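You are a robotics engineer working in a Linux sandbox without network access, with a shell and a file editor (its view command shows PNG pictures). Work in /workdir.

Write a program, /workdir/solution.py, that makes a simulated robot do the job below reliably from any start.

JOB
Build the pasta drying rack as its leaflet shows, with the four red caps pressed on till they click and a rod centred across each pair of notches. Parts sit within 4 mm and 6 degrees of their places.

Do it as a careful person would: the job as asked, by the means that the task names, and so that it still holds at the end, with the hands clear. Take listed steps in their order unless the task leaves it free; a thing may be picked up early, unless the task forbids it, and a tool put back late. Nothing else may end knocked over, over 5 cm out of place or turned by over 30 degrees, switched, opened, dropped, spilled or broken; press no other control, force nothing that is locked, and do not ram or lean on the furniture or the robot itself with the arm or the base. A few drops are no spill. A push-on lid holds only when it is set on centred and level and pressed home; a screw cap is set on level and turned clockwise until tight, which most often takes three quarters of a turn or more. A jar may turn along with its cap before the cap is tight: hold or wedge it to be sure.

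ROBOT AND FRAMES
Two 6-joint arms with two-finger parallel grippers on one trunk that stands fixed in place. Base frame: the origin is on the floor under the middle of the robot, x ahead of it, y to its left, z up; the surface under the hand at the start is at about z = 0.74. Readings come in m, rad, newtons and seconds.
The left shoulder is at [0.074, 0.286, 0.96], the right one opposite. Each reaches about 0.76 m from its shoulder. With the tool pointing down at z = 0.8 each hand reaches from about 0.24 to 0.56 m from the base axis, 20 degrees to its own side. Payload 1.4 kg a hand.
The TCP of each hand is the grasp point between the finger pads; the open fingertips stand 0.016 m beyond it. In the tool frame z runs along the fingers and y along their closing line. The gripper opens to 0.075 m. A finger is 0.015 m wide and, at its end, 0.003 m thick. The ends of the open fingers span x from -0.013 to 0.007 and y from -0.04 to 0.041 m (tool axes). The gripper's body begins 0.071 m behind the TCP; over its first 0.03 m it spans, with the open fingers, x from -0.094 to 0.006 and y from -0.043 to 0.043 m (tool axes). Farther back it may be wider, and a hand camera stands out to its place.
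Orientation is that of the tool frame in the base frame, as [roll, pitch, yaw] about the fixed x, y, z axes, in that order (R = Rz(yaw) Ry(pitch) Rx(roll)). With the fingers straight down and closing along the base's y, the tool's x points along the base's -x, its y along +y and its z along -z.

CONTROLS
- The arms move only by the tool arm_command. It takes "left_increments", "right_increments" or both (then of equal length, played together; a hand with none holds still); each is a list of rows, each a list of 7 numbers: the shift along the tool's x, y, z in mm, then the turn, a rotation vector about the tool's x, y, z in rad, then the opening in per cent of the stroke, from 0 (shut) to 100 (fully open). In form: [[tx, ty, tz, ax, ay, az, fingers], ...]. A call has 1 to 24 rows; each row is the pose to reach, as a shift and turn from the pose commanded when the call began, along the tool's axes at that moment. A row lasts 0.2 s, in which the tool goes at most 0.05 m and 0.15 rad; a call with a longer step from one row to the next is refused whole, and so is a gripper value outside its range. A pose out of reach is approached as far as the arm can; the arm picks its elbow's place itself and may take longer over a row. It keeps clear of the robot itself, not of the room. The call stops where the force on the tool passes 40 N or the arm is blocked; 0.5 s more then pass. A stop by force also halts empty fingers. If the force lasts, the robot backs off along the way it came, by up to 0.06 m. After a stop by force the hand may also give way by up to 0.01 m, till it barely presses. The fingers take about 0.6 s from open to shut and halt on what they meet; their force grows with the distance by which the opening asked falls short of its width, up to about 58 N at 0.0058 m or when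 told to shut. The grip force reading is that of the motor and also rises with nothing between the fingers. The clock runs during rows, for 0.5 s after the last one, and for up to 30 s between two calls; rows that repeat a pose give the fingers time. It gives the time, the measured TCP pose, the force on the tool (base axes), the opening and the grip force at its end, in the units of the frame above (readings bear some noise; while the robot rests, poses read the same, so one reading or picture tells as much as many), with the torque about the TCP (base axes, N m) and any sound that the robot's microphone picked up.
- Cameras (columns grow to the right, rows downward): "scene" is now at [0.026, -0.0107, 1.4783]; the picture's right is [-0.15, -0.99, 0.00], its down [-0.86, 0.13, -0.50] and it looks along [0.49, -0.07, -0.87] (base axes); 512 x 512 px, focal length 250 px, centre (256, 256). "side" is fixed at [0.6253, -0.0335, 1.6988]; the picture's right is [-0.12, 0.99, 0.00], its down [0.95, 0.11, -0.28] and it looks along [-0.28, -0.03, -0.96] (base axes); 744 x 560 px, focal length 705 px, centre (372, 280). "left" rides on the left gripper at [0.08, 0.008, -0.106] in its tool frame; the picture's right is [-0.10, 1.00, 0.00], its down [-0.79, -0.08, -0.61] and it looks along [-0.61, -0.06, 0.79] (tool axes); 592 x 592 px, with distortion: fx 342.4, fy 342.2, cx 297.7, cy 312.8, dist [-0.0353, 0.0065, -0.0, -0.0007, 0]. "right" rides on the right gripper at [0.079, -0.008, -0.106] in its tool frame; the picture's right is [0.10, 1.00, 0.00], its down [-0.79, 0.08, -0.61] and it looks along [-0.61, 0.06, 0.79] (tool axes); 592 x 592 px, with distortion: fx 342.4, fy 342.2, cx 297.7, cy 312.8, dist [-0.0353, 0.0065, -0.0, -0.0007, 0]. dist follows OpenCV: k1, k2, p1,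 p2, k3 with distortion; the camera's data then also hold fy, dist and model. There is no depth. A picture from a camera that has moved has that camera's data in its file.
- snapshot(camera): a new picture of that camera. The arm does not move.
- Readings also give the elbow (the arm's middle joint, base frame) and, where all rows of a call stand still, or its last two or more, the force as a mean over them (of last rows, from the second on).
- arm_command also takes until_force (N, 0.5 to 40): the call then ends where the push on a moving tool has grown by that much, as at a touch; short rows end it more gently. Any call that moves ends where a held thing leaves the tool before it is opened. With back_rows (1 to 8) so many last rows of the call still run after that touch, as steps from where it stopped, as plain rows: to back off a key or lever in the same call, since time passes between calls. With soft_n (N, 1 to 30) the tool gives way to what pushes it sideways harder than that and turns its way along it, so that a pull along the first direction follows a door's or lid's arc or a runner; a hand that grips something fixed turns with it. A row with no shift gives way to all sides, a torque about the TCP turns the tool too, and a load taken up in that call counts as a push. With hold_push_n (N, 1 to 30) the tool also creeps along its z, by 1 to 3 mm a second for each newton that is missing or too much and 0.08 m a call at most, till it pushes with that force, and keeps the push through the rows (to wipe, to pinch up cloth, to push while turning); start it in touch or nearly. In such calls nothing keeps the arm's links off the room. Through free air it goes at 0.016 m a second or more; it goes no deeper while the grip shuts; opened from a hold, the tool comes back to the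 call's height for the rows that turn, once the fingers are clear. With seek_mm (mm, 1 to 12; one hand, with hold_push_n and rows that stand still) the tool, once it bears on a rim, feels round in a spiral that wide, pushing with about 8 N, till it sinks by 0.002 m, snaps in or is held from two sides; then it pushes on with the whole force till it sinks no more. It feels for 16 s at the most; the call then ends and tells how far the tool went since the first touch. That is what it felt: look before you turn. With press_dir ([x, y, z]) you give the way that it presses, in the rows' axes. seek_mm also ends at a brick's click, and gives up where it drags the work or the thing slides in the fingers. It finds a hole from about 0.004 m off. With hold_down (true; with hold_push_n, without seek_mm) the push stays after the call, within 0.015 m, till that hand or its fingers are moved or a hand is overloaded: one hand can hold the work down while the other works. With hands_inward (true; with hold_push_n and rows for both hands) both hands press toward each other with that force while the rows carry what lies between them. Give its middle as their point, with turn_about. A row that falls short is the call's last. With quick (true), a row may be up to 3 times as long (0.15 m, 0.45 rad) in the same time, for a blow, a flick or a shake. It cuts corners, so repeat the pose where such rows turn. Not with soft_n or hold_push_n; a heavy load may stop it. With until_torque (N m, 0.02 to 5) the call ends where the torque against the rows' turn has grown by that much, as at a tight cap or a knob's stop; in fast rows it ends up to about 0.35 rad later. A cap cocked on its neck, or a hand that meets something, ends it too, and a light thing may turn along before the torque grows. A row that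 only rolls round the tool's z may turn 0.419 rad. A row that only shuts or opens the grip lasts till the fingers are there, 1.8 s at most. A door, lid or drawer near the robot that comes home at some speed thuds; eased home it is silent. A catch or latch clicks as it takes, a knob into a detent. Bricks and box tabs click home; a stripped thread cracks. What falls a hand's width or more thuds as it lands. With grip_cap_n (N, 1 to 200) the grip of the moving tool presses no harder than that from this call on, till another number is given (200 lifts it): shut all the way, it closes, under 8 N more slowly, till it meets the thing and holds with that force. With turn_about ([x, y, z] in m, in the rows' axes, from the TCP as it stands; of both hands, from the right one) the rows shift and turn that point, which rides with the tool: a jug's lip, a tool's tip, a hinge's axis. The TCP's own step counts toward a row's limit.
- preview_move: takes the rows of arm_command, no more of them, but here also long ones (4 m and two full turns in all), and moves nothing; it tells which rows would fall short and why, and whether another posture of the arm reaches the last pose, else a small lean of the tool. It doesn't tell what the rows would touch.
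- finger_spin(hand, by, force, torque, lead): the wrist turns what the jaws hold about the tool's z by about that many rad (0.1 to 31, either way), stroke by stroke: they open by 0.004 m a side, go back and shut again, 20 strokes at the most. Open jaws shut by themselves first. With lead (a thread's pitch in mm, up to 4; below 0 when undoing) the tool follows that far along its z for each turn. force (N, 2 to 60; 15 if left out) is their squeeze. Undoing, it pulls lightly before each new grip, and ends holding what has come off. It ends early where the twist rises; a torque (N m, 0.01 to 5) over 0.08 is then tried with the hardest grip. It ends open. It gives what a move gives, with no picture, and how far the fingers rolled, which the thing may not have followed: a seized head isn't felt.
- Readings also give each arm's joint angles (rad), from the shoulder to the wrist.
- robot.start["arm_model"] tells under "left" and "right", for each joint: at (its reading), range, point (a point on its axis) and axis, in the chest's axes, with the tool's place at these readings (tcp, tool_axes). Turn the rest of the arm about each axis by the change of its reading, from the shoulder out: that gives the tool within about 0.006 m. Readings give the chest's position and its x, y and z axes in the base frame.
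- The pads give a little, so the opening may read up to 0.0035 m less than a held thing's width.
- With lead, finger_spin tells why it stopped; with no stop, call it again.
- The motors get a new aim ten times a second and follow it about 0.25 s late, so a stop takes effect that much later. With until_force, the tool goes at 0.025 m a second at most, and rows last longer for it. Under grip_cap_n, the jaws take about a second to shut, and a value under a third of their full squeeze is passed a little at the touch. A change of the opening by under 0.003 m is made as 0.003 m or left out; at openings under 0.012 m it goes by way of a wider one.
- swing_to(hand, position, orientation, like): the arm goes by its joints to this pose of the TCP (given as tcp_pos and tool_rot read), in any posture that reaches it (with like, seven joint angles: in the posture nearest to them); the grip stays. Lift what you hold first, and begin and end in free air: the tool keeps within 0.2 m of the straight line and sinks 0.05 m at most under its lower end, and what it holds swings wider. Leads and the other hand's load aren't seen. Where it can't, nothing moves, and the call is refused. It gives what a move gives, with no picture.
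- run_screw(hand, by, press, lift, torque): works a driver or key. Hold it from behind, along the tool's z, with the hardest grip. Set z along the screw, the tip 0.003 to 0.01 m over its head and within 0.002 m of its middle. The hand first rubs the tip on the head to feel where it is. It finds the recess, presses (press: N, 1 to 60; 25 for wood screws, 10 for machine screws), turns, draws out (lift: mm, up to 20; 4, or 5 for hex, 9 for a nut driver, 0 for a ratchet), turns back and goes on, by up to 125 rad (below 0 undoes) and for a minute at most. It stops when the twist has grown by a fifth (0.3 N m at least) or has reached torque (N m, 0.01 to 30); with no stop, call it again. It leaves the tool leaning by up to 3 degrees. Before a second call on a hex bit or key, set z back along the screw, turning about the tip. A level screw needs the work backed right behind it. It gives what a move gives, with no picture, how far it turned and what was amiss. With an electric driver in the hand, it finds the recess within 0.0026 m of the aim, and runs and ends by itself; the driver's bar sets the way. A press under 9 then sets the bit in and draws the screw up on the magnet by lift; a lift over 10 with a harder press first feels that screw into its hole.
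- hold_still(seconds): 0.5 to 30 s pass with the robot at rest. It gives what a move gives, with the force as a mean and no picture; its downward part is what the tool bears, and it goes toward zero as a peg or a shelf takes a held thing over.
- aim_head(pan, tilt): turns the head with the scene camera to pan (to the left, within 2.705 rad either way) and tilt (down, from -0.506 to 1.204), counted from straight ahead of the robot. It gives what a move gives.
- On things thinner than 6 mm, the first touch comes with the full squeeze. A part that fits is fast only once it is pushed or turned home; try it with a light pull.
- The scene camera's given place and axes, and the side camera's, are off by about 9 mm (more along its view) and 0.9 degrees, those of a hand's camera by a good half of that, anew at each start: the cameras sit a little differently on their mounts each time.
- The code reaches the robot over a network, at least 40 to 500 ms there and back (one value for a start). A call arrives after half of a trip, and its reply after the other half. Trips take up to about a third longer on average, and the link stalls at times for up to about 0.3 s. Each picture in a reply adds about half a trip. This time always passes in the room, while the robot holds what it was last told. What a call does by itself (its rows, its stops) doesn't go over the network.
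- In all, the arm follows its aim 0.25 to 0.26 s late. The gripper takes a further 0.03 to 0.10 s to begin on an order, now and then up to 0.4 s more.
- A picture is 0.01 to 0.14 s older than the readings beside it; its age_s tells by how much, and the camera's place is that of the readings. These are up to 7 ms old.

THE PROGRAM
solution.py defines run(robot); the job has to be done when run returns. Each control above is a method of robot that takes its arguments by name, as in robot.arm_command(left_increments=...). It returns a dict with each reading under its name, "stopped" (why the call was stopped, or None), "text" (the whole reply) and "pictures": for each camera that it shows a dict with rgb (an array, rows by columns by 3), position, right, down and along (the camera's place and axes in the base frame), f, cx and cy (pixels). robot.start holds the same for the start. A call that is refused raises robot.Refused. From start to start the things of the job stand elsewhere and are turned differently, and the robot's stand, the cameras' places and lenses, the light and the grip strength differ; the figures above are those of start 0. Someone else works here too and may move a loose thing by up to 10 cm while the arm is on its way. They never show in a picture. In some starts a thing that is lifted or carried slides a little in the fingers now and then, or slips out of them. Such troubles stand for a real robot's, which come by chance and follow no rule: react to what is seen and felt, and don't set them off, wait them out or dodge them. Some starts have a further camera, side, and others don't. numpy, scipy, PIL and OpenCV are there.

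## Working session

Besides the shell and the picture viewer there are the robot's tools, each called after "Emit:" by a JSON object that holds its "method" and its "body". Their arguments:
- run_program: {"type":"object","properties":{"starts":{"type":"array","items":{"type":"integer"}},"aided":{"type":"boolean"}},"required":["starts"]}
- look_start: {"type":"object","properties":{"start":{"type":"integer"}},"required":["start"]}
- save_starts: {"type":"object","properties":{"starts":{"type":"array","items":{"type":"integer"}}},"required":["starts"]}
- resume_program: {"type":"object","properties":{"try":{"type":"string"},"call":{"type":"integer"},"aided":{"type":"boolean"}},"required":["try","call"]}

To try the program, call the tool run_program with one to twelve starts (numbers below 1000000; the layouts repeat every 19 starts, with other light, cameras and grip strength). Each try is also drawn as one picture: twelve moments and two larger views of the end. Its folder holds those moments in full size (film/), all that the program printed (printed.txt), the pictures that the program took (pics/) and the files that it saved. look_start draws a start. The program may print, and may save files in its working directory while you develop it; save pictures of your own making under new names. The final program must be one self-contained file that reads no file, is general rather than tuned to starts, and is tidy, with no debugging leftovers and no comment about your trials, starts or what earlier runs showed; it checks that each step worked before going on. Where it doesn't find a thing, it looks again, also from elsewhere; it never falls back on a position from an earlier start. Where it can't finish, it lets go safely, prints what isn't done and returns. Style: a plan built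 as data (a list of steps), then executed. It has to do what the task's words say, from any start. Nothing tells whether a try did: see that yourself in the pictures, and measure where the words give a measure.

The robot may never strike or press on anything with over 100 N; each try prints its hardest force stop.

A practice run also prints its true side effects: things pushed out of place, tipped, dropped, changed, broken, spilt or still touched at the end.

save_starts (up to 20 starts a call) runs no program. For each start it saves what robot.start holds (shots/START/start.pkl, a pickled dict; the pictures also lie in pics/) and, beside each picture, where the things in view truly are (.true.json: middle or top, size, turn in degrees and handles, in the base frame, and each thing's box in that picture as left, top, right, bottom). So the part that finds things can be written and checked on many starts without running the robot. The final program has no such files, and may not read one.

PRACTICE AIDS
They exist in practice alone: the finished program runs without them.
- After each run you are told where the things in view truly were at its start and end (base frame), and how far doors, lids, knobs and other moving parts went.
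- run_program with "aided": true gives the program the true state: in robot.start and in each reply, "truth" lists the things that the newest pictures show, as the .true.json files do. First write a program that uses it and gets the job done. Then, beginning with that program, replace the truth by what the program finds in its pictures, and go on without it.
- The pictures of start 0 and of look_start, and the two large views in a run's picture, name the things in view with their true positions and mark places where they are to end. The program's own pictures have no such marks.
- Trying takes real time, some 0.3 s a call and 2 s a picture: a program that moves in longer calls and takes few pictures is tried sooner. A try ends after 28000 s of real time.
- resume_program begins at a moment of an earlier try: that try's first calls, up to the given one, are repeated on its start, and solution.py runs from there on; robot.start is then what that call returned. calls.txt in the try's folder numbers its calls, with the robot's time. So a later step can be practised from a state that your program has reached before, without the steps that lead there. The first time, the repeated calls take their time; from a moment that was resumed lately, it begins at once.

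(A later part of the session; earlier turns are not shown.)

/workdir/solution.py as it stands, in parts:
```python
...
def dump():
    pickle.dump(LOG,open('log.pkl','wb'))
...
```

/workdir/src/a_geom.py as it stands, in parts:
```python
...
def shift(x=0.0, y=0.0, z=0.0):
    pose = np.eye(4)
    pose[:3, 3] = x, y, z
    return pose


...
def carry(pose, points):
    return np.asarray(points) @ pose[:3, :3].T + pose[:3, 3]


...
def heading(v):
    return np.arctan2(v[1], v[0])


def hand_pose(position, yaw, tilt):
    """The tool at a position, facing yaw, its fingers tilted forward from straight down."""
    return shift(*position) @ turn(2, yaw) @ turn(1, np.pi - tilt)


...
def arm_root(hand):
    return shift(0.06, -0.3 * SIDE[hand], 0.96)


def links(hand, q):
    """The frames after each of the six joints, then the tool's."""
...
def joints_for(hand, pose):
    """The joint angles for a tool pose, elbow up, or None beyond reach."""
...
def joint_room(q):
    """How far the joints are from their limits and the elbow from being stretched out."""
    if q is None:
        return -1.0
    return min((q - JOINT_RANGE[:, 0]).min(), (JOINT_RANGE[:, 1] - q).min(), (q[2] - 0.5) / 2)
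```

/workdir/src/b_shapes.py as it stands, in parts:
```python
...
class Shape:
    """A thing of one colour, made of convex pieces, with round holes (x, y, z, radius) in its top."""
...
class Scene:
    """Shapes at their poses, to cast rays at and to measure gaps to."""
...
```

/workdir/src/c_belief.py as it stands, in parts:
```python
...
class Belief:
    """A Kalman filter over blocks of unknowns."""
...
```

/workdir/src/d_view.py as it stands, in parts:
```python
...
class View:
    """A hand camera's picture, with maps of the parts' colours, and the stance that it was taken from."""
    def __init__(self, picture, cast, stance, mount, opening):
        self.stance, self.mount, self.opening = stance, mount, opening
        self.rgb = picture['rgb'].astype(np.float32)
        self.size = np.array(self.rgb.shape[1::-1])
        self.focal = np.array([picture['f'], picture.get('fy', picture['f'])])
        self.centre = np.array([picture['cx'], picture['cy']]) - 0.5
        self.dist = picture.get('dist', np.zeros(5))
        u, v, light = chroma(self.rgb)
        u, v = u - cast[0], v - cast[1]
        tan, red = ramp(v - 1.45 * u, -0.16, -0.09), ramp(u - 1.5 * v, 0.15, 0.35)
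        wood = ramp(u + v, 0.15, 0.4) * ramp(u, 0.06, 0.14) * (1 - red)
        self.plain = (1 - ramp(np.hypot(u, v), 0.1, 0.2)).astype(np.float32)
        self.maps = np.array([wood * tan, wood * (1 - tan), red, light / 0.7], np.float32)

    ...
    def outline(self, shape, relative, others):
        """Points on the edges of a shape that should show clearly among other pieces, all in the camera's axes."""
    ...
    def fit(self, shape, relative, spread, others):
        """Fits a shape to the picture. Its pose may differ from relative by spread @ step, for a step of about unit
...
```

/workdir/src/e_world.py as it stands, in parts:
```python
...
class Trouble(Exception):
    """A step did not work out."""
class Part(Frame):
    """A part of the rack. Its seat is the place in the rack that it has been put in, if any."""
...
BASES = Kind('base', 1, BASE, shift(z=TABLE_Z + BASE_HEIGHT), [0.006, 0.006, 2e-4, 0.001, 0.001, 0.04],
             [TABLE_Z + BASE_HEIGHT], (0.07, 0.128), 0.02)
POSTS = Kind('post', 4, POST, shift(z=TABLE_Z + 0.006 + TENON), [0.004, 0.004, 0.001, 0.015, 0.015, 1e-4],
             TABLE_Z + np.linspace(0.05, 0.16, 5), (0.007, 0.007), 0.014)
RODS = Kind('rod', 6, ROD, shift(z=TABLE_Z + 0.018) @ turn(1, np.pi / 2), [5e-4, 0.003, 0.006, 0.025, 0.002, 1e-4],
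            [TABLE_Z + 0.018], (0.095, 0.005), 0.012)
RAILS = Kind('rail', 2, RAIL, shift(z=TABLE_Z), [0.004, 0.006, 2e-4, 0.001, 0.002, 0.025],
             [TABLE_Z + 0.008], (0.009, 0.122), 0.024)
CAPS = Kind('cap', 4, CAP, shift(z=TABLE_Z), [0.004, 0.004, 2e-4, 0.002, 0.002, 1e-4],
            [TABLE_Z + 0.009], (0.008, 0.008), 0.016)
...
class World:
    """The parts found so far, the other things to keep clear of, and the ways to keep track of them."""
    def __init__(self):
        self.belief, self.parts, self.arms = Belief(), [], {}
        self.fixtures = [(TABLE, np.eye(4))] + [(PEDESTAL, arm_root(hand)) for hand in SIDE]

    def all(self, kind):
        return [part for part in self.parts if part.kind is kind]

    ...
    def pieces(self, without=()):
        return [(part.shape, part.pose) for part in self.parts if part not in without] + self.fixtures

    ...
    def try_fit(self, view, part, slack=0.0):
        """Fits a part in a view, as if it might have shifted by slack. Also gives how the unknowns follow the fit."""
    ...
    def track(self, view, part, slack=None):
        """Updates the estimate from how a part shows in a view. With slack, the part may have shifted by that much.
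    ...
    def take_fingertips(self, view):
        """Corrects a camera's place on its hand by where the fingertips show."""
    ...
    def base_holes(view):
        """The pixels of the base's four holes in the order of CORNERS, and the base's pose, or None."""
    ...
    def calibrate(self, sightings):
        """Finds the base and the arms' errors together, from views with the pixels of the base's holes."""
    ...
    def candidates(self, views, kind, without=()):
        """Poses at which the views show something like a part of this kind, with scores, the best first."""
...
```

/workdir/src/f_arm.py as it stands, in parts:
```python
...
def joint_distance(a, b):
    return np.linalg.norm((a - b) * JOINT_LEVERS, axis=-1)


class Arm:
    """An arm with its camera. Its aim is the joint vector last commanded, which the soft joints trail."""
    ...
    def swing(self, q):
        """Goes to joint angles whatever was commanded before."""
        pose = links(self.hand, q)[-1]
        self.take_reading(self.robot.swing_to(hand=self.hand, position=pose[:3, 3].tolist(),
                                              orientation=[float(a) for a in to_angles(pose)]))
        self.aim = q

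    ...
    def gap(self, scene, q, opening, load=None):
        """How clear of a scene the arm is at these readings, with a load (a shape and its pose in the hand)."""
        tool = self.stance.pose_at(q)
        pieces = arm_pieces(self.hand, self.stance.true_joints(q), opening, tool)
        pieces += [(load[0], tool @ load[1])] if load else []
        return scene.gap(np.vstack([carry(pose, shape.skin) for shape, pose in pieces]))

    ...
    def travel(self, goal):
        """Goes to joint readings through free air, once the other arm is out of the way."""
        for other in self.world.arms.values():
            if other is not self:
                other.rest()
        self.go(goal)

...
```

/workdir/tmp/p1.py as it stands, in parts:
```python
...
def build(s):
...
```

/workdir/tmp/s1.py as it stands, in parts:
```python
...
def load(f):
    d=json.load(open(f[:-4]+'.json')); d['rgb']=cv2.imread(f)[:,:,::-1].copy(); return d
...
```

```bash
cd /workdir; cat src/f_arm.py src/g_grasp.py
```

```text
# ---------------------------------------------------------------- moving an arm

STIFFNESS = np.array([80.0, 80.0, 80.0, 10.0, 10.0, 10.0])
FRICTION_LAG = np.array([0.005, 0.016, 0.011, 0.009, 0.010, 0.008])
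JOINT_LEVERS = np.array([0.45, 0.45, 0.35, 0.3, 0.25, 0.12])
TRAVEL_GAP = 0.022


def joint_distance(a, b):
    return np.linalg.norm((a - b) * JOINT_LEVERS, axis=-1)


class Arm:
    """An arm with its camera. Its aim is the joint vector last commanded, which the soft joints trail."""

    def __init__(self, robot, world, hand):
        self.robot, self.world, self.hand = robot, world, hand
        self.aim = self.read_joints(robot.start)
        self.stance = Stance(world.belief, hand, self.aim)
        self.to_camera = inverse(links(hand, self.aim)[-1]) @ camera_pose(robot.start['pictures'][hand])
        self.mount = Frame(world.belief, None, self.to_camera, [0.004, 0.004, 0.008, 0.008, 0.008, 0.008])
        self.lags = np.array([-FRICTION_LAG, FRICTION_LAG])
        self.opening = self.grip = STROKE
        self.load = self.cast = None
        self.heard, self.resting = '', False

    @property
    def q(self):
        return self.stance.q

    @property
    def pose(self):
        return self.stance.pose

    def linearised(self):
        return self.stance.linearised()

    def read_joints(self, reply):
        q = joints_for(self.hand, from_reading(reply[f'{self.hand}_tcp_pos'], reply[f'{self.hand}_tool_rot']))
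        return np.delete(reply[f'{self.hand}_joint angles'], 2) if q is None else q

    def take_reading(self, reply):
        self.stance.move_to(self.read_joints(reply))
        self.opening, self.resting = reply[f'{self.hand}_opening'], False
        self.heard += reply['text']

    def picture(self, keep=False):
        """A new view. One to keep has a stance of its own, so that it stays true when the arm moves on."""
        picture = self.robot.snapshot(camera=self.hand)['pictures'][self.hand]
        self.cast = self.cast or colour_cast(picture['rgb'])
        q = joints_for(self.hand, camera_pose(picture) @ inverse(self.to_camera))
        self.stance.move_to(self.q if q is None else q)
        stance = Stance(self.world.belief, self.hand, self.q, self.stance.errors) if keep else self.stance
        return View(picture, self.cast, stance, self.mount, self.opening)

    # ------------------------------------------------------------ commands

    def swing(self, q):
        """Goes to joint angles whatever was commanded before."""
        pose = links(self.hand, q)[-1]
        self.take_reading(self.robot.swing_to(hand=self.hand, position=pose[:3, 3].tolist(),
                                              orientation=[float(a) for a in to_angles(pose)]))
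        self.aim = q

    def command(self, aims):
        """Plays joint aims, a row each, with more rows between those too far apart for one."""
        rows, last = [], self.aim
        for aim in aims:
            aim = np.clip(aim, *(JOINT_RANGE + [0.01, -0.01]).T)
            aim[2] = max(aim[2], 0.4)
            step = untwist(inverse(links(self.hand, last)[-1]) @ links(self.hand, aim)[-1])
            count = int(max(np.linalg.norm(step[:3]) / 0.04, np.linalg.norm(step[3:]) / 0.12)) + 1
            rows += list(np.linspace(last, aim, count + 1)[1:])
            last = aim
        for first in range(0, len(rows), 24):
            batch, start = rows[first:first + 24], inverse(links(self.hand, self.aim)[-1])
            steps = [untwist(start @ links(self.hand, q)[-1]) * np.repeat([1000, 1], 3) for q in batch]
            reply = self.robot.arm_command(**{f'{self.hand}_increments': [
                step.tolist() + [100 * self.grip / STROKE] for step in steps]})
            self.take_reading(reply)
            self.aim = batch[-1]
            if reply['stopped']:
                self.swing(self.q)
                raise Trouble(f'the {self.hand} arm was stopped: {reply["stopped"]}')

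    def set_grip(self, width):
        self.grip = min(width, STROKE)
        self.command([self.aim] * 3)

    def follow(self, path, pace, learn=False):
        """Moves through joint vectors, pace metres a row, leading each joint by what friction holds it back."""
        aims, last, lead = [], self.q, self.aim - self.q
        for q in path:
            moving, way = np.abs(q - last) > 0.003, (q > last).astype(int)
            lead = np.where(moving, self.lags[way, np.arange(6)], lead)
            aims += list(np.linspace(last, q, int(joint_distance(q, last) / pace) + 2) + lead)
            last = q
        self.command(aims)
        if learn:
            lag = np.clip(self.aim - self.q, lead - 0.015, lead + 0.015)
            self.lags[way[moving], np.nonzero(moving)[0]] += 0.6 * (lag - lead)[moving]

    def readings_for(self, pose):
        q = self.stance.readings_for(pose)
        if joint_room(q) < -0.02:
            raise Trouble(f'the {self.hand} arm does not reach there')
        return q

    def line_to(self, pose):
        """Joint vectors along the straight way to a pose."""
        start = self.pose
        step = untwist(inverse(start) @ pose)
        count = int(np.linalg.norm(step[:3]) / 0.02) + 1
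        return [self.readings_for(start @ twist(step * k / count)) for k in range(1, count + 1)]

    def glide(self, pose, pace=0.012):
        self.follow(self.line_to(pose), pace)

    def alight(self, pose):
        """Comes to a nearby pose from a little above, always in the same way, so that friction acts the same."""
        q = self.readings_for(pose)
        down = self.readings_for(shift(z=-0.005) @ pose) - q
        back = down + np.where(down < -0.0015, -1, 1) * np.array([0.004, 0.004, 0.004, 0.005, 0.008, 0.008])
        self.follow([q - back, q], 0.008, learn=True)

    def yield_to(self, force, point):
        """How far the aim must lie beyond the joints for the tool to press down on a point with this force."""
        read = carry(links(self.hand, self.q)[-1] @ inverse(self.pose), point)
        down = links(self.hand, self.q)[-1][:3, :3] @ self.pose[:3, :3].T @ -UP
        return point_motions(self.hand, self.q, read).T @ down * force / STIFFNESS

    def relax(self):
        """Takes all push off, without moving."""
        self.command(np.linspace(self.aim, self.q, int(joint_distance(self.aim, self.q) / 0.02) + 3)[1:])

    # ------------------------------------------------------------ keeping clear

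    def obstacles(self, without=()):
        pieces = self.world.pieces([self.load, *without])
        for other in self.world.arms.values():
            if other is not self and other.resting:
                pieces += arm_pieces(other.hand, other.q, other.opening)
        return Scene(pieces)

    def gap(self, scene, q, opening, load=None):
        """How clear of a scene the arm is at these readings, with a load (a shape and its pose in the hand)."""
        tool = self.stance.pose_at(q)
        pieces = arm_pieces(self.hand, self.stance.true_joints(q), opening, tool)
        pieces += [(load[0], tool @ load[1])] if load else []
        return scene.gap(np.vstack([carry(pose, shape.skin) for shape, pose in pieces]))

    def find_path(self, goal):
        """Joint vectors that lead clear of everything to the goal, from a road map that is checked as it is needed."""
        scene, load = self.obstacles(), self.load and (self.load.shape, self.load.local)
        opening, random = max(self.opening, self.grip), np.random.default_rng(0)
        ends = np.array([self.q, goal])
        end_gaps = np.array([self.gap(scene, q, opening, load) for q in ends])

        def clear(q, margin):
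            needed = min(margin, *(end_gaps - 0.002 + 0.12 * joint_distance(q, ends)))
            return self.gap(scene, q, opening, load) > needed

        def passable(a, b, margin):
            between = np.linspace(a, b, int(joint_distance(a, b) / 0.015) + 3)[1:-1]
            return all(clear(q, margin) for q in random.permutation(between))

        for count, margin in ((0, TRAVEL_GAP), (40, TRAVEL_GAP), (120, TRAVEL_GAP * 0.7)):
            nodes = list(ends)
            for _ in range(20 * count):
                share, wander = np.clip(random.uniform(-0.3, 1.3), 0, 1), random.uniform(0.2, 1)
                pose = links(self.hand, ends[0] + share * (ends[1] - ends[0]))[-1]
                pose = shift(*wander * random.normal([0, 0, 0.08], [0.08, 0.08, 0.06])) @ pose
                q = joints_for(self.hand, pose @ twist(np.r_[0, 0, 0, wander * random.normal(0, 0.2, 3)]))
                if len(nodes) < count and joint_room(q) > 0.05 and clear(q, margin):
                    nodes.append(q)
            nodes, checked = np.array(nodes), set()
            costs = joint_distance(nodes[:, None], nodes) + 0.03
            for _ in range(4 * count + 1):
                before, route = dijkstra(costs, indices=1, return_predecessors=True)[1], [0]
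                while before[route[-1]] >= 0:
                    route.append(before[route[-1]])
                if len(route) == 1:
                    break
                for a, b in zip(route, route[1:]):
                    if (a, b) not in checked and not passable(nodes[a], nodes[b], margin):
                        costs[a, b] = costs[b, a] = 0
                        break
                    checked.add((a, b))
                else:
                    return list(nodes[route[1:]])
        raise Trouble(f'the {self.hand} arm finds no clear way')

    def travel(self, goal):
        """Goes to joint readings through free air, once the other arm is out of the way."""
        for other in self.world.arms.values():
            if other is not self:
                other.rest()
        self.go(goal)

    def go(self, goal):
        for q in self.find_path(goal):
            self.follow([q], 0.025 if self.load else 0.04)
            if joint_distance(self.aim, self.q) > 0.035:
                self.swing(self.q)
                raise Trouble(f'the {self.hand} arm fell short of its way')

    def rest(self):
        if not self.resting:
            side = SIDE[self.hand]
            self.go(joints_for(self.hand, hand_pose((0.24, -0.44 * side, 1.04), -0.65 * side, 0.2)))
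            self.resting = True


# ---------------------------------------------------------------- choosing a grasp

# How a kind of part is handled: the width between the fingers and the opening to come with; its grips (the tool's
# pose in the part's axes) and the turns about its z that leave it the same; how far above the grasp the hand waits,
# clear of all, and how far it aims from; how deep the part sinks into its seat, and the points that must meet the
# seat; how it may slide in the fingers.
Handling = namedtuple('Handling', 'width opening grips spins wait aim depth keys slide')
TILTS = np.radians(np.arange(0, 53, 4))
ALL_ROUND = np.radians(np.arange(0, 360, 10))


def fingers_down_to(height, tilt, x=0.0):
    """The tilted tool whose lowest fingertip corner is at a height, with the middle of the pads' ends over x."""
    pose = hand_pose((0, 0, 0), 0, tilt)
    return shift(x - carry(pose, [-0.003, 0, 0.008])[0], 0, height - carry(pose, FINGER_TIPS[0])[2]) @ pose


HANDLING = {
    'post': Handling(2 * POST_RADIUS, 0.036,
                     [fingers_down_to(POST_BODY - drop, tilt) for tilt in TILTS for drop in (0.028, 0.036)],
                     ALL_ROUND, 0.075, 0.012, TENON, [[0, 0, -TENON], [0, 0, 0.02]],
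                     [0.003, 0.003, 0.005, 0.05, 0.05, 1e-4]),
    'rail': Handling(NOTCH_PITCH - NOTCH_WIDTH, 0.027, [fingers_down_to(NOTCH_FLOOR + 0.001, tilt) for tilt in TILTS],
                     [0.0], 0.045, 0.014, PIN, [[0, -HOLE_Y, 0], [0, HOLE_Y, 0]],
                     [0.003, 0.001, 0.003, 0.02, 0.08, 0.02]),
    'cap': Handling(2 * CAP_RADIUS, 0.04, [fingers_down_to(0.004, tilt) for tilt in TILTS],
                    ALL_ROUND, 0.05, 0.012, PIN - RAIL_HEIGHT, [[0, 0, 0], [0, 0, 0.01]],
                    [0.002, 0.002, 0.002, 0.06, 0.06, 1e-4]),
    'rod': Handling(2 * ROD_RADIUS, 0.022,
                    [turn(1, -np.pi / 2) @ fingers_down_to(-0.009, tilt, x) for tilt in TILTS for x in (-0.02, -0.079)],
                    ALL_ROUND, 0.045, 0.018, RAIL_HEIGHT - NOTCH_FLOOR, [[0, 0, -HOLE_X], [0, 0, HOLE_X]],
                    [0.003, 0.001, 0.005, 0.02, 0.06, 1e-4]),
}
Choice = namedtuple('Choice', 'score arm part grip spin')


def best_spin(arm, scene, pose, grip, handling, rise):
    """The score and turn with which the hand best holds a part at a pose and also rises from there, or None."""
    options = []
    for spin in handling.spins:
        tool = pose @ turn(2, spin) @ grip
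        if tool[2, 2] > -0.5 or joints_for(arm.hand, tool) is None:
            continue
        low, high = (arm.stance.readings_for(shift(z=z) @ tool) for z in (0, rise))
        room = min(joint_room(low), joint_room(high))
        if room > 0.03:
            strain = 0.4 * (1 + tool[2, 2]) + 0.8 * tool[2, 1] ** 2 + 0.04 * low[5] ** 2
            options.append((-np.exp(-room / 0.12) - strain, spin, low, high))
    best = None
    for score, spin, low, high in sorted(options, key=lambda option: -option[0]):
        if best and best[0] >= score:
            break
        gap = min(arm.gap(scene, q, handling.opening) for q in (low, (low + high) / 2, high))
        if gap > 0 and (not best or score - np.exp(-gap / 0.004) > best[0]):
            best = score - np.exp(-gap / 0.004), spin
    return best


def choose_grasp(world, parts, seats):
    """The best arm, part and grip to take one of the parts and set it at one of the poses, or None."""
    handling, best = HANDLING[parts[0].kind.name], None
    for arm in world.arms.values():
        scene = Scene(world.pieces())
        for grip in handling.grips:
            there = [best_spin(arm, scene, seat, grip, handling, handling.depth + 0.02) for seat in seats]
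            there = max((option[0] for option in there if option), default=None)
            for part in parts if there is not None else ():
                if best and best.score >= there:
                    break
                here = best_spin(arm, scene, part.pose, grip, handling, handling.wait)
                if here and (not best or there + here[0] > best.score):
                    best = Choice(there + here[0], arm, part, grip, here[1])
    return best
```

```bash
cd /workdir; cat tmp/s1.py; cat tmp/p1.py; cat src/exp_common.py; ls runs runs/004_start0 | head -50
```

```text
import pickle,json,glob,time,sys
for f in 'a_geom b_shapes c_belief d_view e_world'.split(): exec(compile(open(f'/workdir/src/{f}.py').read(),f,'exec'))
np.set_printoptions(precision=4,suppress=True,linewidth=200)
def load(f):
    d=json.load(open(f[:-4]+'.json')); d['rgb']=cv2.imread(f)[:,:,::-1].copy(); return d
def overlay(W,view,parts=None,scale=2):
    im=cv2.resize((255*(view.rgb[...,::-1]/255)**0.6).astype('uint8'),None,fx=scale,fy=scale,interpolation=cv2.INTER_CUBIC)
    for p in parts or W.parts:
        rel=inverse(view.pose)@p.pose; o=view.outline(p.shape,rel,W.surroundings(view,[p]))
        if not len(o.points): continue
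        px=view.pixels(carry(rel,o.points)); off,st=view.edges(px,o.normals); c=view.parts_colours(px+o.normals*off[:,None],o)
        for a,e,s,k in zip(px,off,st,c):
            col=(0,255,0) if abs(e)<0.8 and s>2.5 and k>0.2 else (255,255,0) if abs(e)<0.8 and s>2.5 else (255,0,255)
            cv2.circle(im,tuple(((a+0.5)*scale*16-8).astype(int)),int(14*scale**0.3),col,-1,cv2.LINE_AA,4)
    return im
class A: pass
def survey(run,every=4):
    L=pickle.load(open(f'runs/{run}/log.pkl','rb')); st=L[0][2]; W=World(); views=[]; t=time.time()
    for h in SIDE:
        a=A(); a.hand=h; a.opening=0.075; tool=from_reading(st[h+'_tcp_pos'],st[h+'_tool_rot']); nominal=inverse(tool)@camera_pose(st['pics'][h])
        a.mount=Frame(W.belief,None,nominal,[0.004,0.004,0.008,0.008,0.008,0.008]); first=Stance(W.belief,h,np.array([-0.6,0.1,1.6,1.3,1.57,0])); a.stance=first; W.arms[h]=a
        pics=[load(f) for f in sorted(glob.glob(f'runs/{run}/pics/*_{h}.png'))[1::every]]; cast=colour_cast(pics[0]['rgb'])
        vs=[View(p,cast,Stance(W.belief,h,joints_for(h,camera_pose(p)@inverse(nominal)),first.errors),a.mount,0.075) for p in pics]; views+=vs
        W.take_fingertips(View(dict(pics[0],rgb=np.max([p['rgb'] for p in pics],0)),cast,first,a.mount,0.075)); print(h,cast,'mount',W.belief.mean[a.mount.index])
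    S=[(v,W.base_holes(v)) for v in views]; print(''.join('x' if s else '.' for v,s in S)); S=[(v,s) for v,s in S if s]
    W.parts.append(Part(W.belief,BASES,S[0][1][1],[0.05,0.05,2e-4,0.001,0.001,0.2])); print('cal',W.calibrate([(v,s[0]) for v,s in S]),time.time()-t)
    T=st['truth']; T=T['things'] if isinstance(T,dict) else T
    tb=[x for x in T if x['name']=='rack base'][0]; G=shift(*tb['centre'][:2])@turn(2,np.radians(tb['yaw']+90))@BASES.rest; print('base err',untwist(inverse(G)@W.base.pose))
    for kind in (POSTS,RODS,RAILS,CAPS):
        c=W.candidates(views,kind); print(kind.name,[(round(float(s),2),*p[:2,3].round(3).tolist()) for s,p in c],round(time.time()-t,1))
        for s,p in c[:kind.count]: W.parts.append(Part(W.belief,kind,p,kind.sigma))
    W.add_stand()
    for v in views: print(v.stance.hand[0],''.join({None:'.',True:'o',False:'X'}[W.track(v,p)] for p in W.parts),end='  ')
    print(round(time.time()-t,1)); M=G@inverse(W.base.pose); E=[]
    for p in W.parts[1:]:
        c=carry(M@p.pose,[0,0,{'post':0.0825,'rod':0,'rail':0.011,'cap':0.0105}[p.kind.name]]); d=[c-x['centre'] for x in T]; d=min(d,key=np.linalg.norm); E.append(p.kind.name+str((d*1000).round(1).tolist()))
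    print(*E)
    return W,views
if __name__=='__main__':
  for run in sys.argv[1:]:
    W,views=survey(run)
  cv2.imwrite('tmp/m.png',np.vstack([np.hstack([overlay(W,views[k])[:640,100:1000] for k in ks]) for ks in((1,9),(11,12))]))
import pickle,json,glob,time,sys
for f in 'a_geom b_shapes c_belief d_view e_world f_arm g_grasp'.split(): exec(compile(open(f'/workdir/src/{f}.py').read(),f,'exec'))
class R: pass
def build(s):
    r=R(); r.start=pickle.load(open(f'shots/{s}/start.pkl','rb')); W=World()
    for h in SIDE: W.arms[h]=Arm(r,W,h)
    T={}
    for f in glob.glob(f'shots/{s}/pics/*.true.json'):
        for t in json.load(open(f))['things']: T[(t['name'],tuple(t['centre']))]=t
    for name,kind in (('rack base',BASES),('rack post',POSTS),('drying rod',RODS),('notched rail',RAILS),('post cap',CAPS)):
        for t in T.values():
            if t['name']==name: W.parts.append(Part(W.belief,kind,shift(*t['centre'][:2])@turn(2,np.radians((t['yaw']+180)%180-90))@kind.rest,kind.sigma))
    W.add_stand(); return W
for s in map(int,sys.argv[1:]):
    W=build(s); B=W.base.pose; t=time.time(); out=[]
    seats={POSTS.name:[B@shift(*c) for c in CORNERS],RAILS.name:[B@shift(x,0,POST_BODY) for x in(HOLE_X,-HOLE_X)],CAPS.name:[B@shift(*c,POST_BODY+RAIL_HEIGHT) for c in CORNERS],RODS.name:[B@shift(0,y,POST_BODY+NOTCH_FLOOR+ROD_RADIUS)@turn(1,np.pi/2) for y in NOTCHES]}
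    for kind in (POSTS,RAILS,CAPS,RODS):
        out.append('|')
        for seat in seats[kind.name]:
            free=[p for p in W.all(kind) if not p.seat]
            if not free: continue
            c=choose_grasp(W,free,[seat]); p=c.part if c else free[0]
            if c:
                T=p.pose@turn(2,c.spin)@c.grip; out.append('%s%d%s:%.1f'%(c.arm.hand[0],round(np.degrees(np.arccos(-(kind.rest@c.grip)[2,2]))),'e' if kind is RODS and c.grip[2,3]<-0.05 else '',-c.score))
            else: out.append('NONE')
            p.put(None,seat,kind.sigma); p.seat=1
    print(s,*out,'%.0fs'%(time.time()-t),flush=True)
import numpy as np, pickle, time
from scipy.spatial.transform import Rotation as Ro
np.set_printoptions(precision=4,suppress=True,linewidth=200)
LOG=[]
def rec(name,args,r):
    d={k:v for k,v in r.items() if k!='pictures'}
    d['pics']={c:{k:v for k,v in p.items() if k!='rgb'} for c,p in r.get('pictures',{}).items()}
    LOG.append((name,args,d))
def call(robot,name,**a):
    t=time.time()
    r=getattr(robot,name)(**a)
    rec(name,a,r); LOG[-1][2]['wall']=time.time()-t
    return r
def dump():
    pickle.dump(LOG,open('log.pkl','wb'))
def toolR(yaw,tilt,roll=0):
    c,s=np.cos(tilt),np.sin(tilt)
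    R=np.array([[-c,0,s],[0,1,0],[-s,0,-c]])
    return Ro.from_euler('z',yaw).as_matrix()@R@Ro.from_euler('z',roll).as_matrix()
def rpy(R): return Ro.from_matrix(R).as_euler('xyz').tolist()
def pose(r,h): return np.array(r[h+'_tcp_pos']),Ro.from_euler('xyz',r[h+'_tool_rot']).as_matrix()
LIM=np.array([[-2.58,3.0],[-1.535,2.059],[0.035,3.054],[-1.535,1.535],[0.035,3.106],[-2.059,2.059]])
def rx(a): c,s=np.cos(a),np.sin(a); return np.array([[1,0,0],[0,c,-s],[0,s,c]])
def ry(a): c,s=np.cos(a),np.sin(a); return np.array([[c,0,s],[0,1,0],[-s,0,c]])
def rz(a): c,s=np.cos(a),np.sin(a); return np.array([[c,-s,0],[s,c,0],[0,0,1]])
FLIP=np.diag([-1.,1,-1])
def fk(h,q):
    sg=1 if h=='right' else -1
    R=rz(sg*q[0]); p=np.array([0.06,-0.3*sg,0.96])+R@[0.02,0,0]
    R=R@ry(q[1]); p=p+R@[0,0,0.264]
    R=R@ry(q[2]-np.pi/2); p=p+R@[0.245,0,0.06]
    R=R@ry(q[3]-np.pi/2); p=p+R@[0,0,-0.074]
    R=R@rx(-sg*(q[4]-np.pi/2))@rz(-sg*q[5])@FLIP
    return p+R@[0.044,0,0.1663],R
def ik(h,p,R):
    sg=1 if h=='right' else -1
    W=p-R@[0.044,0,0.1663]-[0.06,-0.3*sg,0.96]
    az=np.arctan2(W[1],W[0]); M=rz(-az)@R@FLIP
    pitch,side,roll=Ro.from_matrix(M).as_euler('YXZ')
    r=np.hypot(W[0],W[1])-0.02+0.074*np.sin(pitch); z=W[2]+0.074*np.cos(pitch)
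    L1,L2=0.264,np.hypot(0.245,0.06); D=np.hypot(r,z)
    if D>L1+L2-1e-4: return None
    bend=np.arccos((D*D-L1*L1-L2*L2)/(2*L1*L2))
    q1=np.arctan2(r,z)-np.arctan2(L2*np.sin(bend),L1+L2*np.cos(bend))
    q2=bend+np.arctan2(0.06,0.245)
    return np.array([sg*az,q1,q2,pitch-q1-q2+np.pi,np.pi/2-sg*side,-sg*roll])
def margin(q):
    return -1 if q is None else min((q-LIM[:,0]).min(),(LIM[:,1]-q).min())
def joints(r,h): return np.array(r[h+'_joint angles'])[[0,1,3,4,5,6]]
from scipy.spatial.transform import Slerp
CMD={}
def swing(robot,h,p,R):
    r=call(robot,'swing_to',hand=h,position=list(p),orientation=rpy(R)); CMD[h]=(np.array(p,float),R); return r
def rows_to(h,path,op):
    p0,R0=CMD[h]
    return [[*(R0.T@(p-p0)*1000),*Ro.from_matrix(R0.T@R).as_rotvec(),op] for p,R in path]
def line(h,p,R,step=0.04,turn=0.12,nmin=1):
    p0,R0=CMD[h]; w=Ro.from_matrix(R0.T@R).as_rotvec()
    n=int(max(nmin,np.ceil(np.linalg.norm(p-p0)/step),np.ceil(np.linalg.norm(w)/turn)))
    return [(p0+(p-p0)*k/n,R0@Ro.from_rotvec(w*k/n).as_matrix()) for k in range(1,n+1)]
def move(robot,h,p,R,op=100,step=0.04,nmin=1,**kw):
    path=line(h,np.array(p,float),R,step,nmin=nmin)
    while path:
        part,path=path[:24],path[24:]
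        r=call(robot,'arm_command',**{h+'_increments':rows_to(h,part,op)},**kw)
        CMD[h]=part[-1]
        if r['stopped']: print('STOP',r['stopped']); break
    return r
CAMP={'left':np.array([0.08,0.008,-0.106]),'right':np.array([0.079,-0.008,-0.106])}
runs:
002_start9
003_start9
004_start0
004_start19
004_start3
004_start8
005_start3
006_start3
007_start3

runs/004_start0:
calls.txt
film
film.png
log.pkl
pics
printed.txt
solution.py
```

View /workdir/start0/pics/000_side.png

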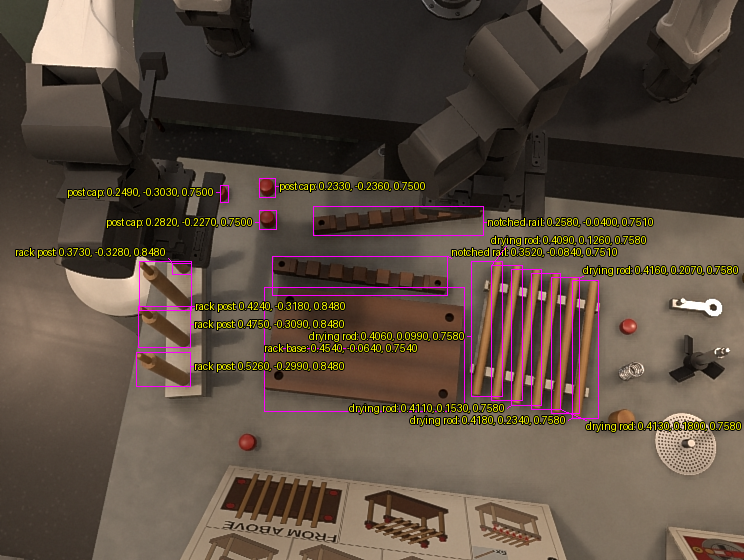

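View /workdir/start0/pics/000_scene.png

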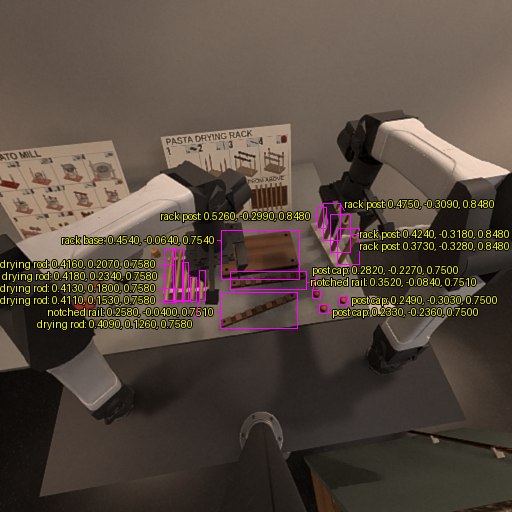

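```bash
cd /workdir; cat > src/h_search.py <<'EOF'

# ---------------------------------------------------------------- looking for the parts

LOOK_HEIGHT = 1.03
HEADROOM = Shape(OTHER, [box((0.15, 1.0), (-0.6, 0.6), (TABLE_Z, 0.965), 1.0)]), np.eye(4)
# Spots of the table to look at, each from so many sides.
SURVEY = {'right': [((0.27, -0.28), 1), ((0.28, -0.06), 1), ((0.45, -0.08), 4), ((0.6, -0.12), 1), ((0.45, -0.32), 2)],
          'left': [((0.42, 0.18), 2), ((0.45, -0.04), 4), ((0.29, 0.04), 1)]}


def lookouts(arm, spot, count, seed=0):
    """Joint vectors, as unlike each other as can be, from which the camera sees a spot well clear of the fingers."""
    options = []
    for swerve, tilt in itertools.product(np.linspace(-0.6, 0.6, 7), np.linspace(-0.1, 0.5, 7)):
        pose = hand_pose((0, 0, LOOK_HEIGHT), heading(spot - arm_root(arm.hand)[:2, 3]) + swerve, tilt)
        eye, ray = (pose @ arm.to_camera)[:3, 3], pose[:3, :3] @ [-0.33, 0, 1]
        pose = shift(*(spot - (eye + ray * (TABLE_Z - eye[2]) / ray[2])[:2])) @ pose
        q = joints_for(arm.hand, pose)
        room = min(joint_room(q), 0.12) + min(pose[0, 3] - 0.22, 0) - 0.001 * (abs(swerve) + abs(tilt - 0.15))
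        if q is not None and joint_room(q) > 0.02:
            options.append((room, q))
    options.sort(key=lambda option: -option[0])
    options = np.array([q for room, q in options if room > options[0][0] - 0.03]).reshape(-1, 6)
    chosen = list(options[np.random.default_rng(seed).integers(len(options), size=1) if seed else slice(1)])
    while 0 < len(chosen) < count:
        chosen.append(options[np.linalg.norm(options[:, None] - chosen, axis=2).min(1).argmax()])
    return chosen


def look_at(arm, spots, seed=0):
    """Views of some spots of the table, each from as many sides as it says."""
    goals, views = [q for spot, count in spots for q in lookouts(arm, np.array(spot), count, seed)], []
    arm.grip = STROKE
    while goals:
        arm.travel(goals.pop(joint_distance(np.array(goals), arm.q).argmin()))
        views.append(arm.picture(keep=True))
    return views


def find_base(world, views):
    """Finds the base and, by it, the errors of the arms' readings."""
    sightings = [(view, world.base_holes(view)) for view in views]
    sightings = [(view, *found) for view, found in sightings if found]
    note('sightings', [view.stance.hand[0] for view, _, _ in sightings])  #dev
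    if any(sum(view.stance.hand == hand for view, _, _ in sightings) < 2 for hand in SIDE):
        raise Trouble('the base is not seen')
    before = world.belief.mean.copy(), world.belief.cov.copy()
    world.parts = [Part(world.belief, BASES, sightings[0][2], [0.05, 0.05, 2e-4, 0.001, 0.001, 0.2])]
    if not world.calibrate([(view, pixels) for view, pixels, _ in sightings]):
        (world.belief.mean, world.belief.cov), world.parts = before, []
        raise Trouble('the views of the base do not agree')
    world.seated['base'] = world.base


def survey(world, attempt):
    """Looks the table over from above, where nothing can be in the way, and finds all the parts."""
    views, fixtures = [], list(world.fixtures)
    world.fixtures.append(HEADROOM)
    try:
        for hand, spots in SURVEY.items():
            own = look_at(world.arms[hand], spots, attempt)
            world.arms[hand].find_camera(own)
            views += own
    finally:
        world.fixtures = fixtures
    if not world.parts:
        find_base(world, views)
    for kind in (POSTS, RODS, RAILS, CAPS):
        world.discover(views, kind)
    missing = [kind.name for kind in (POSTS, RODS, RAILS, CAPS) if len(world.all(kind)) < kind.count]
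    if missing:
        raise Trouble(f'not every {" and ".join(missing)} is seen')
EOF
python3 - <<'EOF'
import re
p='/workdir/src/e_world.py'; s=open(p).read()
s=s.replace("""        self.belief, self.parts, self.arms = Belief(), [], {}
""","""        self.belief, self.parts, self.seated, self.arms = Belief(), [], {}, {}
""")
s+='''
    def discover(self, views, kind):
        """Adds the parts of a kind that the views show and that are not known yet."""
        for score, pose in self.candidates(views, kind) if len(self.all(kind)) < kind.count else ():
            before = self.belief.mean.copy(), self.belief.cov.copy()
            part = Part(self.belief, kind, pose, kind.sigma)
            fits = [fit for fit, _ in (self.try_fit(view, part) for view in views) if fit]  #dev
            seen = [self.track(view, part) for view in views]
            fits = [fit for fit, _ in (self.try_fit(view, part) for view in views) if fit]
            share = sum(fit.matched for fit in fits) / max(sum(len(fit.outline.points) for fit in fits), 1)
            apart = Scene(self.pieces()).gap(carry(part.pose, part.shape.skin[::3])) if False else 0  #dev
            note(kind.name, score, part.pose[:3, 3], ''.join({None: '.', True: 'o', False: 'X'}[s] for s in seen), share, [round(f.share, 2) for f in fits])  #dev
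            if seen.count(True) > max(seen.count(False), 1) and share > 0.5:
                self.parts.append(part)
            else:
                self.belief.mean, self.belief.cov = before
            if len(self.all(kind)) == kind.count:
                break
'''
s=s.replace("""            fits = [fit for fit, _ in (self.try_fit(view, part) for view in views) if fit]  #dev
""","").replace("""            apart = Scene(self.pieces()).gap(carry(part.pose, part.shape.skin[::3])) if False else 0  #dev
""","")
open(p,'w').write(s)
p='/workdir/src/f_arm.py'; s=open(p).read()
s=s.replace('''    # ------------------------------------------------------------ commands
''','''    def find_camera(self, views):
        """Corrects the camera's place on the hand by the open fingers, which alone stay dark in all the views."""
        picture = dict(views[0].picture, rgb=np.max([view.rgb for view in views], 0))
        self.world.take_fingertips(View(picture, self.cast, self.stance, self.mount, self.opening))

    # ------------------------------------------------------------ commands
''')
open(p,'w').write(s)
p='/workdir/src/d_view.py'; s=open(p).read()
s=s.replace("self.stance, self.mount, self.opening = stance, mount, opening","self.picture, self.stance, self.mount, self.opening = picture, stance, mount, opening")
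open(p,'w').write(s)
EOF
cat > src/z_plan.py <<'EOF'

# ---------------------------------------------------------------- the plan

Step = namedtuple('Step', 'text action arguments attempts')


def make_plan():
    plan = [Step('find the parts', survey, (), 3)]
    return plan


def wake(robot):
    """The world with both arms in it, each lifted a little and told where it is."""
    world = World()
    world.arms = {hand: Arm(robot, world, hand) for hand in SIDE}
    for arm in world.arms.values():
        arm.swing(arm.q - [0, 0.2, 0, 0, 0, 0])
    return world


def carry_out(world, step):
    for attempt in range(step.attempts):
        try:
            step.action(world, attempt, *step.arguments)
            return True
        except Trouble as trouble:
            print(f'{step.text}: {trouble}')
            note('TROUBLE', step.text, trouble)  #dev
    return False


def run(robot):
    robot = Recorder(robot)  #dev
    plan = make_plan()
    world = wake(robot) if not RESUME else None
    for number, step in enumerate(plan):
        if RESUME and number < RESUME[1]: continue  #dev
        world = checkpoint(robot, world, number, step)  #dev
        if not carry_out(world, step):
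            print('Not done:', '; '.join(left.text for left in plan[number:]))
            break
    checkpoint(robot, world, len(plan), None)  #dev
EOF
cat > src/x_dev.py <<'EOF'

import pickle, time, os, io, sys, traceback
np.set_printoptions(precision=4, suppress=True, linewidth=220)
RESUME = None
STOP_AT = 99
NOTES = []
class Recorder:
    current = None
    def __init__(self, robot):
        self.robot, self.start, self.Refused, self.log = robot, robot.start, robot.Refused, []
        self.count = getattr(robot, 'count', 0)
        self.keep('start', {}, robot.start); Recorder.current = self; self.last = robot.start; self.truth = robot.start.get('truth')
    def keep(self, name, args, r):
        d = {k: v for k, v in r.items() if k != 'pictures'}
        d['pics'] = {c: {k: v for k, v in p.items() if k != 'rgb'} for c, p in r.get('pictures', {}).items()}
        self.log.append((name, args, d))
    def __getattr__(self, name):
        def call(**args):
            r = getattr(self.robot, name)(**args); self.keep(name, args, r); self.count += 1; self.last = r
            self.truth = r.get('truth', self.truth)
            return r
        return call
def note(*a):
    def f(x):
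        if isinstance(x, (float, np.floating)): return '%.4g' % x
        return str(x)
    line = '[%d] ' % (Recorder.current.count if Recorder.current else 0) + ' '.join(map(f, a))
    NOTES.append(line)
    if getattr(Recorder.current.robot, 'offline', False): print(line, flush=True)
def mm(v): return (np.asarray(v) * 1000).round(1).tolist()
def named():
    g = globals(); out = {k: v for k, v in g.items() if isinstance(v, (Shape, Kind)) or (isinstance(v, type) and v.__module__ == Shape.__module__)}
    out.update({'FINGER%d' % s: FINGERS[s] for s in FINGERS}); return out
def flush(robot):
    if getattr(robot.robot, 'offline', False): return
    open('notes.txt', 'w').write('\n'.join(NOTES) + '\n'); pickle.dump(robot.log, open('log.pkl', 'wb'))
class Halt(BaseException): pass
def checkpoint(robot, world, number, step):
    names = named()
    if world is None:
        class U(pickle.Unpickler):
            def persistent_load(self, k): return robot if k == 'robot' else names[k]
        world, count = U(open(RESUME[0], 'rb')).load(); robot.count = count
    note('=====', number, step.text if step else 'end', 'clock', robot.last.get('clock'), 'cpu', time.process_time())
    if not getattr(robot.robot, 'offline', False):
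        ids = {id(v): k for k, v in names.items()}; ids[id(robot)] = 'robot'
        class P(pickle.Pickler):
            def persistent_id(self, o): return ids.get(id(o))
        with open('state%02d.pkl' % number, 'wb') as f: P(f).dump((world, robot.count))
    flush(robot)
    if number >= STOP_AT: raise Halt()
    return world
EOF
cat > src/zz_dev.py <<'EOF'

real_run = run
def run(robot):
    try:
        real_run(robot)
    except Halt:
        pass
    except Exception:
        note(traceback.format_exc()); print(traceback.format_exc()[-700:])
    flush(Recorder.current)
EOF
cat > build.py <<'EOF'
"""build.py [final] [resume=RUN:STEP] [stop=N] [out=file]"""
import glob, sys, re
def source(final=False):
    files = sorted(f for f in glob.glob('/workdir/src/*.py') if 'exp_common' not in f and not (final and f.endswith('_dev.py')))
    text = '\n'.join(open(f).read() for f in files)
    if final:
        text = ''.join(l for l in text.splitlines(True) if not l.rstrip().endswith('#dev'))
        text = text.replace(' if not RESUME else None', '')
    return text
if __name__ == '__main__':
    a = dict(x.split('=') if '=' in x else (x, 1) for x in sys.argv[1:])
    text = source('final' in a)
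    if 'resume' in a:
        run, step = a['resume'].split(':'); path = '/workdir/runs/%s/state%02d.pkl' % (run, int(step))
        text = text.replace('RESUME = None', 'RESUME = (%r, %d)' % (path, int(step)))
        print([l for l in open('/workdir/runs/%s/notes.txt' % run) if '===== %d ' % int(step) in l])
    if 'stop' in a: text = text.replace('STOP_AT = 99', 'STOP_AT = %s' % a['stop'])
    compile(text, 'solution.py', 'exec'); open(a.get('out', '/workdir/solution.py'), 'w').write(text); print(len(text.splitlines()), 'lines')
EOF
python3 build.py
cat > tmp/t.py <<'EOF'
import sys; sys.path.insert(0,'/workdir'); import build
exec(compile(build.source(),'sol','exec'))
class R: pass
r=R(); r.start=pickle.load(open('shots/0/start.pkl','rb')); W=World()
for h in SIDE:
    a=Arm(r,W,h)
    for spot,c in SURVEY[h]:
        for q in lookouts(a,np.array(spot),c):
            T=links(h,q)[-1]; print(h,spot,T[:3,3].round(2),'yaw %.2f tilt %.2f'%(heading(-T[:3,0]),np.arcsin(T[2,0])),q.round(2))
EOF
python3 tmp/t.py
```

```text
1353 lines
left (0.42, 0.18) [0.31 0.21 1.03] yaw -0.32 tilt -0.20 [ 0.35 -0.03  1.64  1.33  1.58  0.03]
left (0.42, 0.18) [0.23 0.34 1.03] yaw -0.72 tilt -0.50 [-0.44 -0.49  1.99  1.42  1.11 -1.11]
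left (0.45, -0.04) [0.33 0.06 1.03] yaw -0.72 tilt -0.30 [0.74 0.26 1.32 1.26 1.58 0.02]
left (0.45, -0.04) [0.38 0.2  1.03] yaw -1.32 tilt -0.50 [ 0.2   0.12  1.5   1.28  1.12 -1.07]
left (0.45, -0.04) [ 0.2  -0.02  1.03] yaw -0.12 tilt -0.50 [1.26 0.17 1.44 1.3  2.02 1.09]
left (0.45, -0.04) [0.29 0.15 1.03] yaw -0.92 tilt -0.50 [ 0.5  -0.24  1.86  1.05  1.38 -0.37]
left (0.29, 0.04) [0.23 0.14 1.03] yaw -1.05 tilt -0.20 [ 0.79 -0.15  1.75  1.35  1.52 -0.25]
right (0.28, -0.06) [ 0.23 -0.17  1.03] yaw 1.23 tilt -0.20 [ 0.68 -0.2   1.78  1.38  1.47 -0.54]
right (0.45, -0.08) [ 0.34 -0.13  1.03] yaw 0.51 tilt -0.20 [0.54 0.23 1.35 1.36 1.58 0.02]
right (0.45, -0.08) [ 0.33 -0.3   1.03] yaw 1.11 tilt -0.50 [-0.14 -0.08  1.71  1.35  1.1  -1.21]
right (0.45, -0.08) [ 0.2  -0.05  1.03] yaw -0.09 tilt -0.50 [ 1.18 -0.03  1.65  1.35  2.05  1.23]
right (0.45, -0.08) [ 0.23 -0.19  1.03] yaw 0.51 tilt -0.50 [ 0.56 -0.54  2.05  1.14  1.59  0.04]
right (0.6, -0.12) [ 0.45 -0.16  1.03] yaw 0.32 tilt -0.30 [0.34 0.5  0.98 1.36 1.58 0.02]
right (0.45, -0.32) [ 0.33 -0.31  1.03] yaw -0.05 tilt -0.20 [-0.02  0.01  1.6   1.33  1.58  0.03]
right (0.45, -0.32) [ 0.21 -0.4   1.03] yaw 0.35 tilt -0.50 [-0.77 -0.46  1.98  1.39  1.13 -1.06]
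```

```bash
cd /workdir; python3 - <<'EOF'
p='/workdir/src/h_search.py'; s=open(p).read()
s=s.replace("""    for swerve, tilt in itertools.product(np.linspace(-0.6, 0.6, 7), np.linspace(-0.1, 0.5, 7)):
""","""    for swerve, tilt, slope in itertools.product(np.linspace(-0.45, 0.45, 7), np.linspace(0, 0.5, 6), (0.33, 0.12)):
""").replace("[-0.33, 0, 1]","[-slope, 0, 1]").replace("""        room = min(joint_room(q), 0.12) + min(pose[0, 3] - 0.22, 0) - 0.001 * (abs(swerve) + abs(tilt - 0.15))
        if q is not None and joint_room(q) > 0.02:
""","""        room = min(joint_room(q), 0.1) + min(pose[0, 3] - 0.22, 0) + 0.2 * slope - 0.001 * (abs(swerve) + tilt)
        if joint_room(q) > 0.02:
""").replace("((0.27, -0.28), 1)","((0.29, -0.28), 1)")
open(p,'w').write(s)
EOF
python3 tmp/t.py; python3 build.py
```

```text
left (0.42, 0.18) [0.31 0.21 1.03] yaw -0.32 tilt -0.20 [ 0.35 -0.03  1.64  1.33  1.58  0.03]
left (0.42, 0.18) [0.24 0.35 1.03] yaw -0.77 tilt -0.50 [-0.48 -0.42  1.96  1.44  1.1  -1.21]
left (0.45, -0.04) [0.33 0.06 1.03] yaw -0.72 tilt -0.30 [0.74 0.26 1.32 1.26 1.58 0.02]
left (0.45, -0.04) [0.35 0.19 1.03] yaw -1.17 tilt -0.50 [ 0.28 -0.05  1.68  1.17  1.19 -0.82]
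left (0.45, -0.04) [0.21 0.02 1.03] yaw -0.27 tilt -0.50 [1.19 0.   1.64 1.18 1.96 0.86]
left (0.45, -0.04) [0.26 0.12 1.03] yaw -0.72 tilt -0.50 [ 0.75 -0.29  1.9   1.03  1.59  0.03]
left (0.29, 0.04) [0.23 0.1  1.03] yaw -0.85 tilt -0.10 [0.87 0.07 1.55 1.43 1.57 0.02]
right (0.29, -0.28) [ 0.29 -0.27  1.03] yaw 0.09 tilt -0.10 [ 0.12 -0.05  1.66  1.43  1.57  0.03]
right (0.28, -0.06) [ 0.23 -0.12  1.03] yaw 0.98 tilt -0.10 [ 0.83 -0.02  1.63  1.43  1.56 -0.15]
right (0.45, -0.08) [ 0.34 -0.13  1.03] yaw 0.51 tilt -0.20 [0.54 0.23 1.35 1.36 1.58 0.02]
right (0.45, -0.08) [ 0.3  -0.28  1.03] yaw 0.96 tilt -0.50 [-0.06 -0.26  1.86  1.26  1.15 -0.96]
right (0.45, -0.08) [ 0.2  -0.09  1.03] yaw 0.06 tilt -0.50 [ 1.12 -0.21  1.82  1.27  2.    1.  ]
right (0.45, -0.08) [ 0.23 -0.19  1.03] yaw 0.51 tilt -0.50 [ 0.56 -0.54  2.05  1.14  1.59  0.04]
right (0.6, -0.12) [ 0.45 -0.16  1.03] yaw 0.32 tilt -0.30 [0.34 0.5  0.98 1.36 1.58 0.02]
right (0.45, -0.32) [ 0.33 -0.31  1.03] yaw -0.05 tilt -0.20 [-0.02  0.01  1.6   1.33  1.58  0.03]
right (0.45, -0.32) [ 0.22 -0.41  1.03] yaw 0.40 tilt -0.50 [-0.8  -0.4   1.95  1.4   1.11 -1.15]
1353 lines
```

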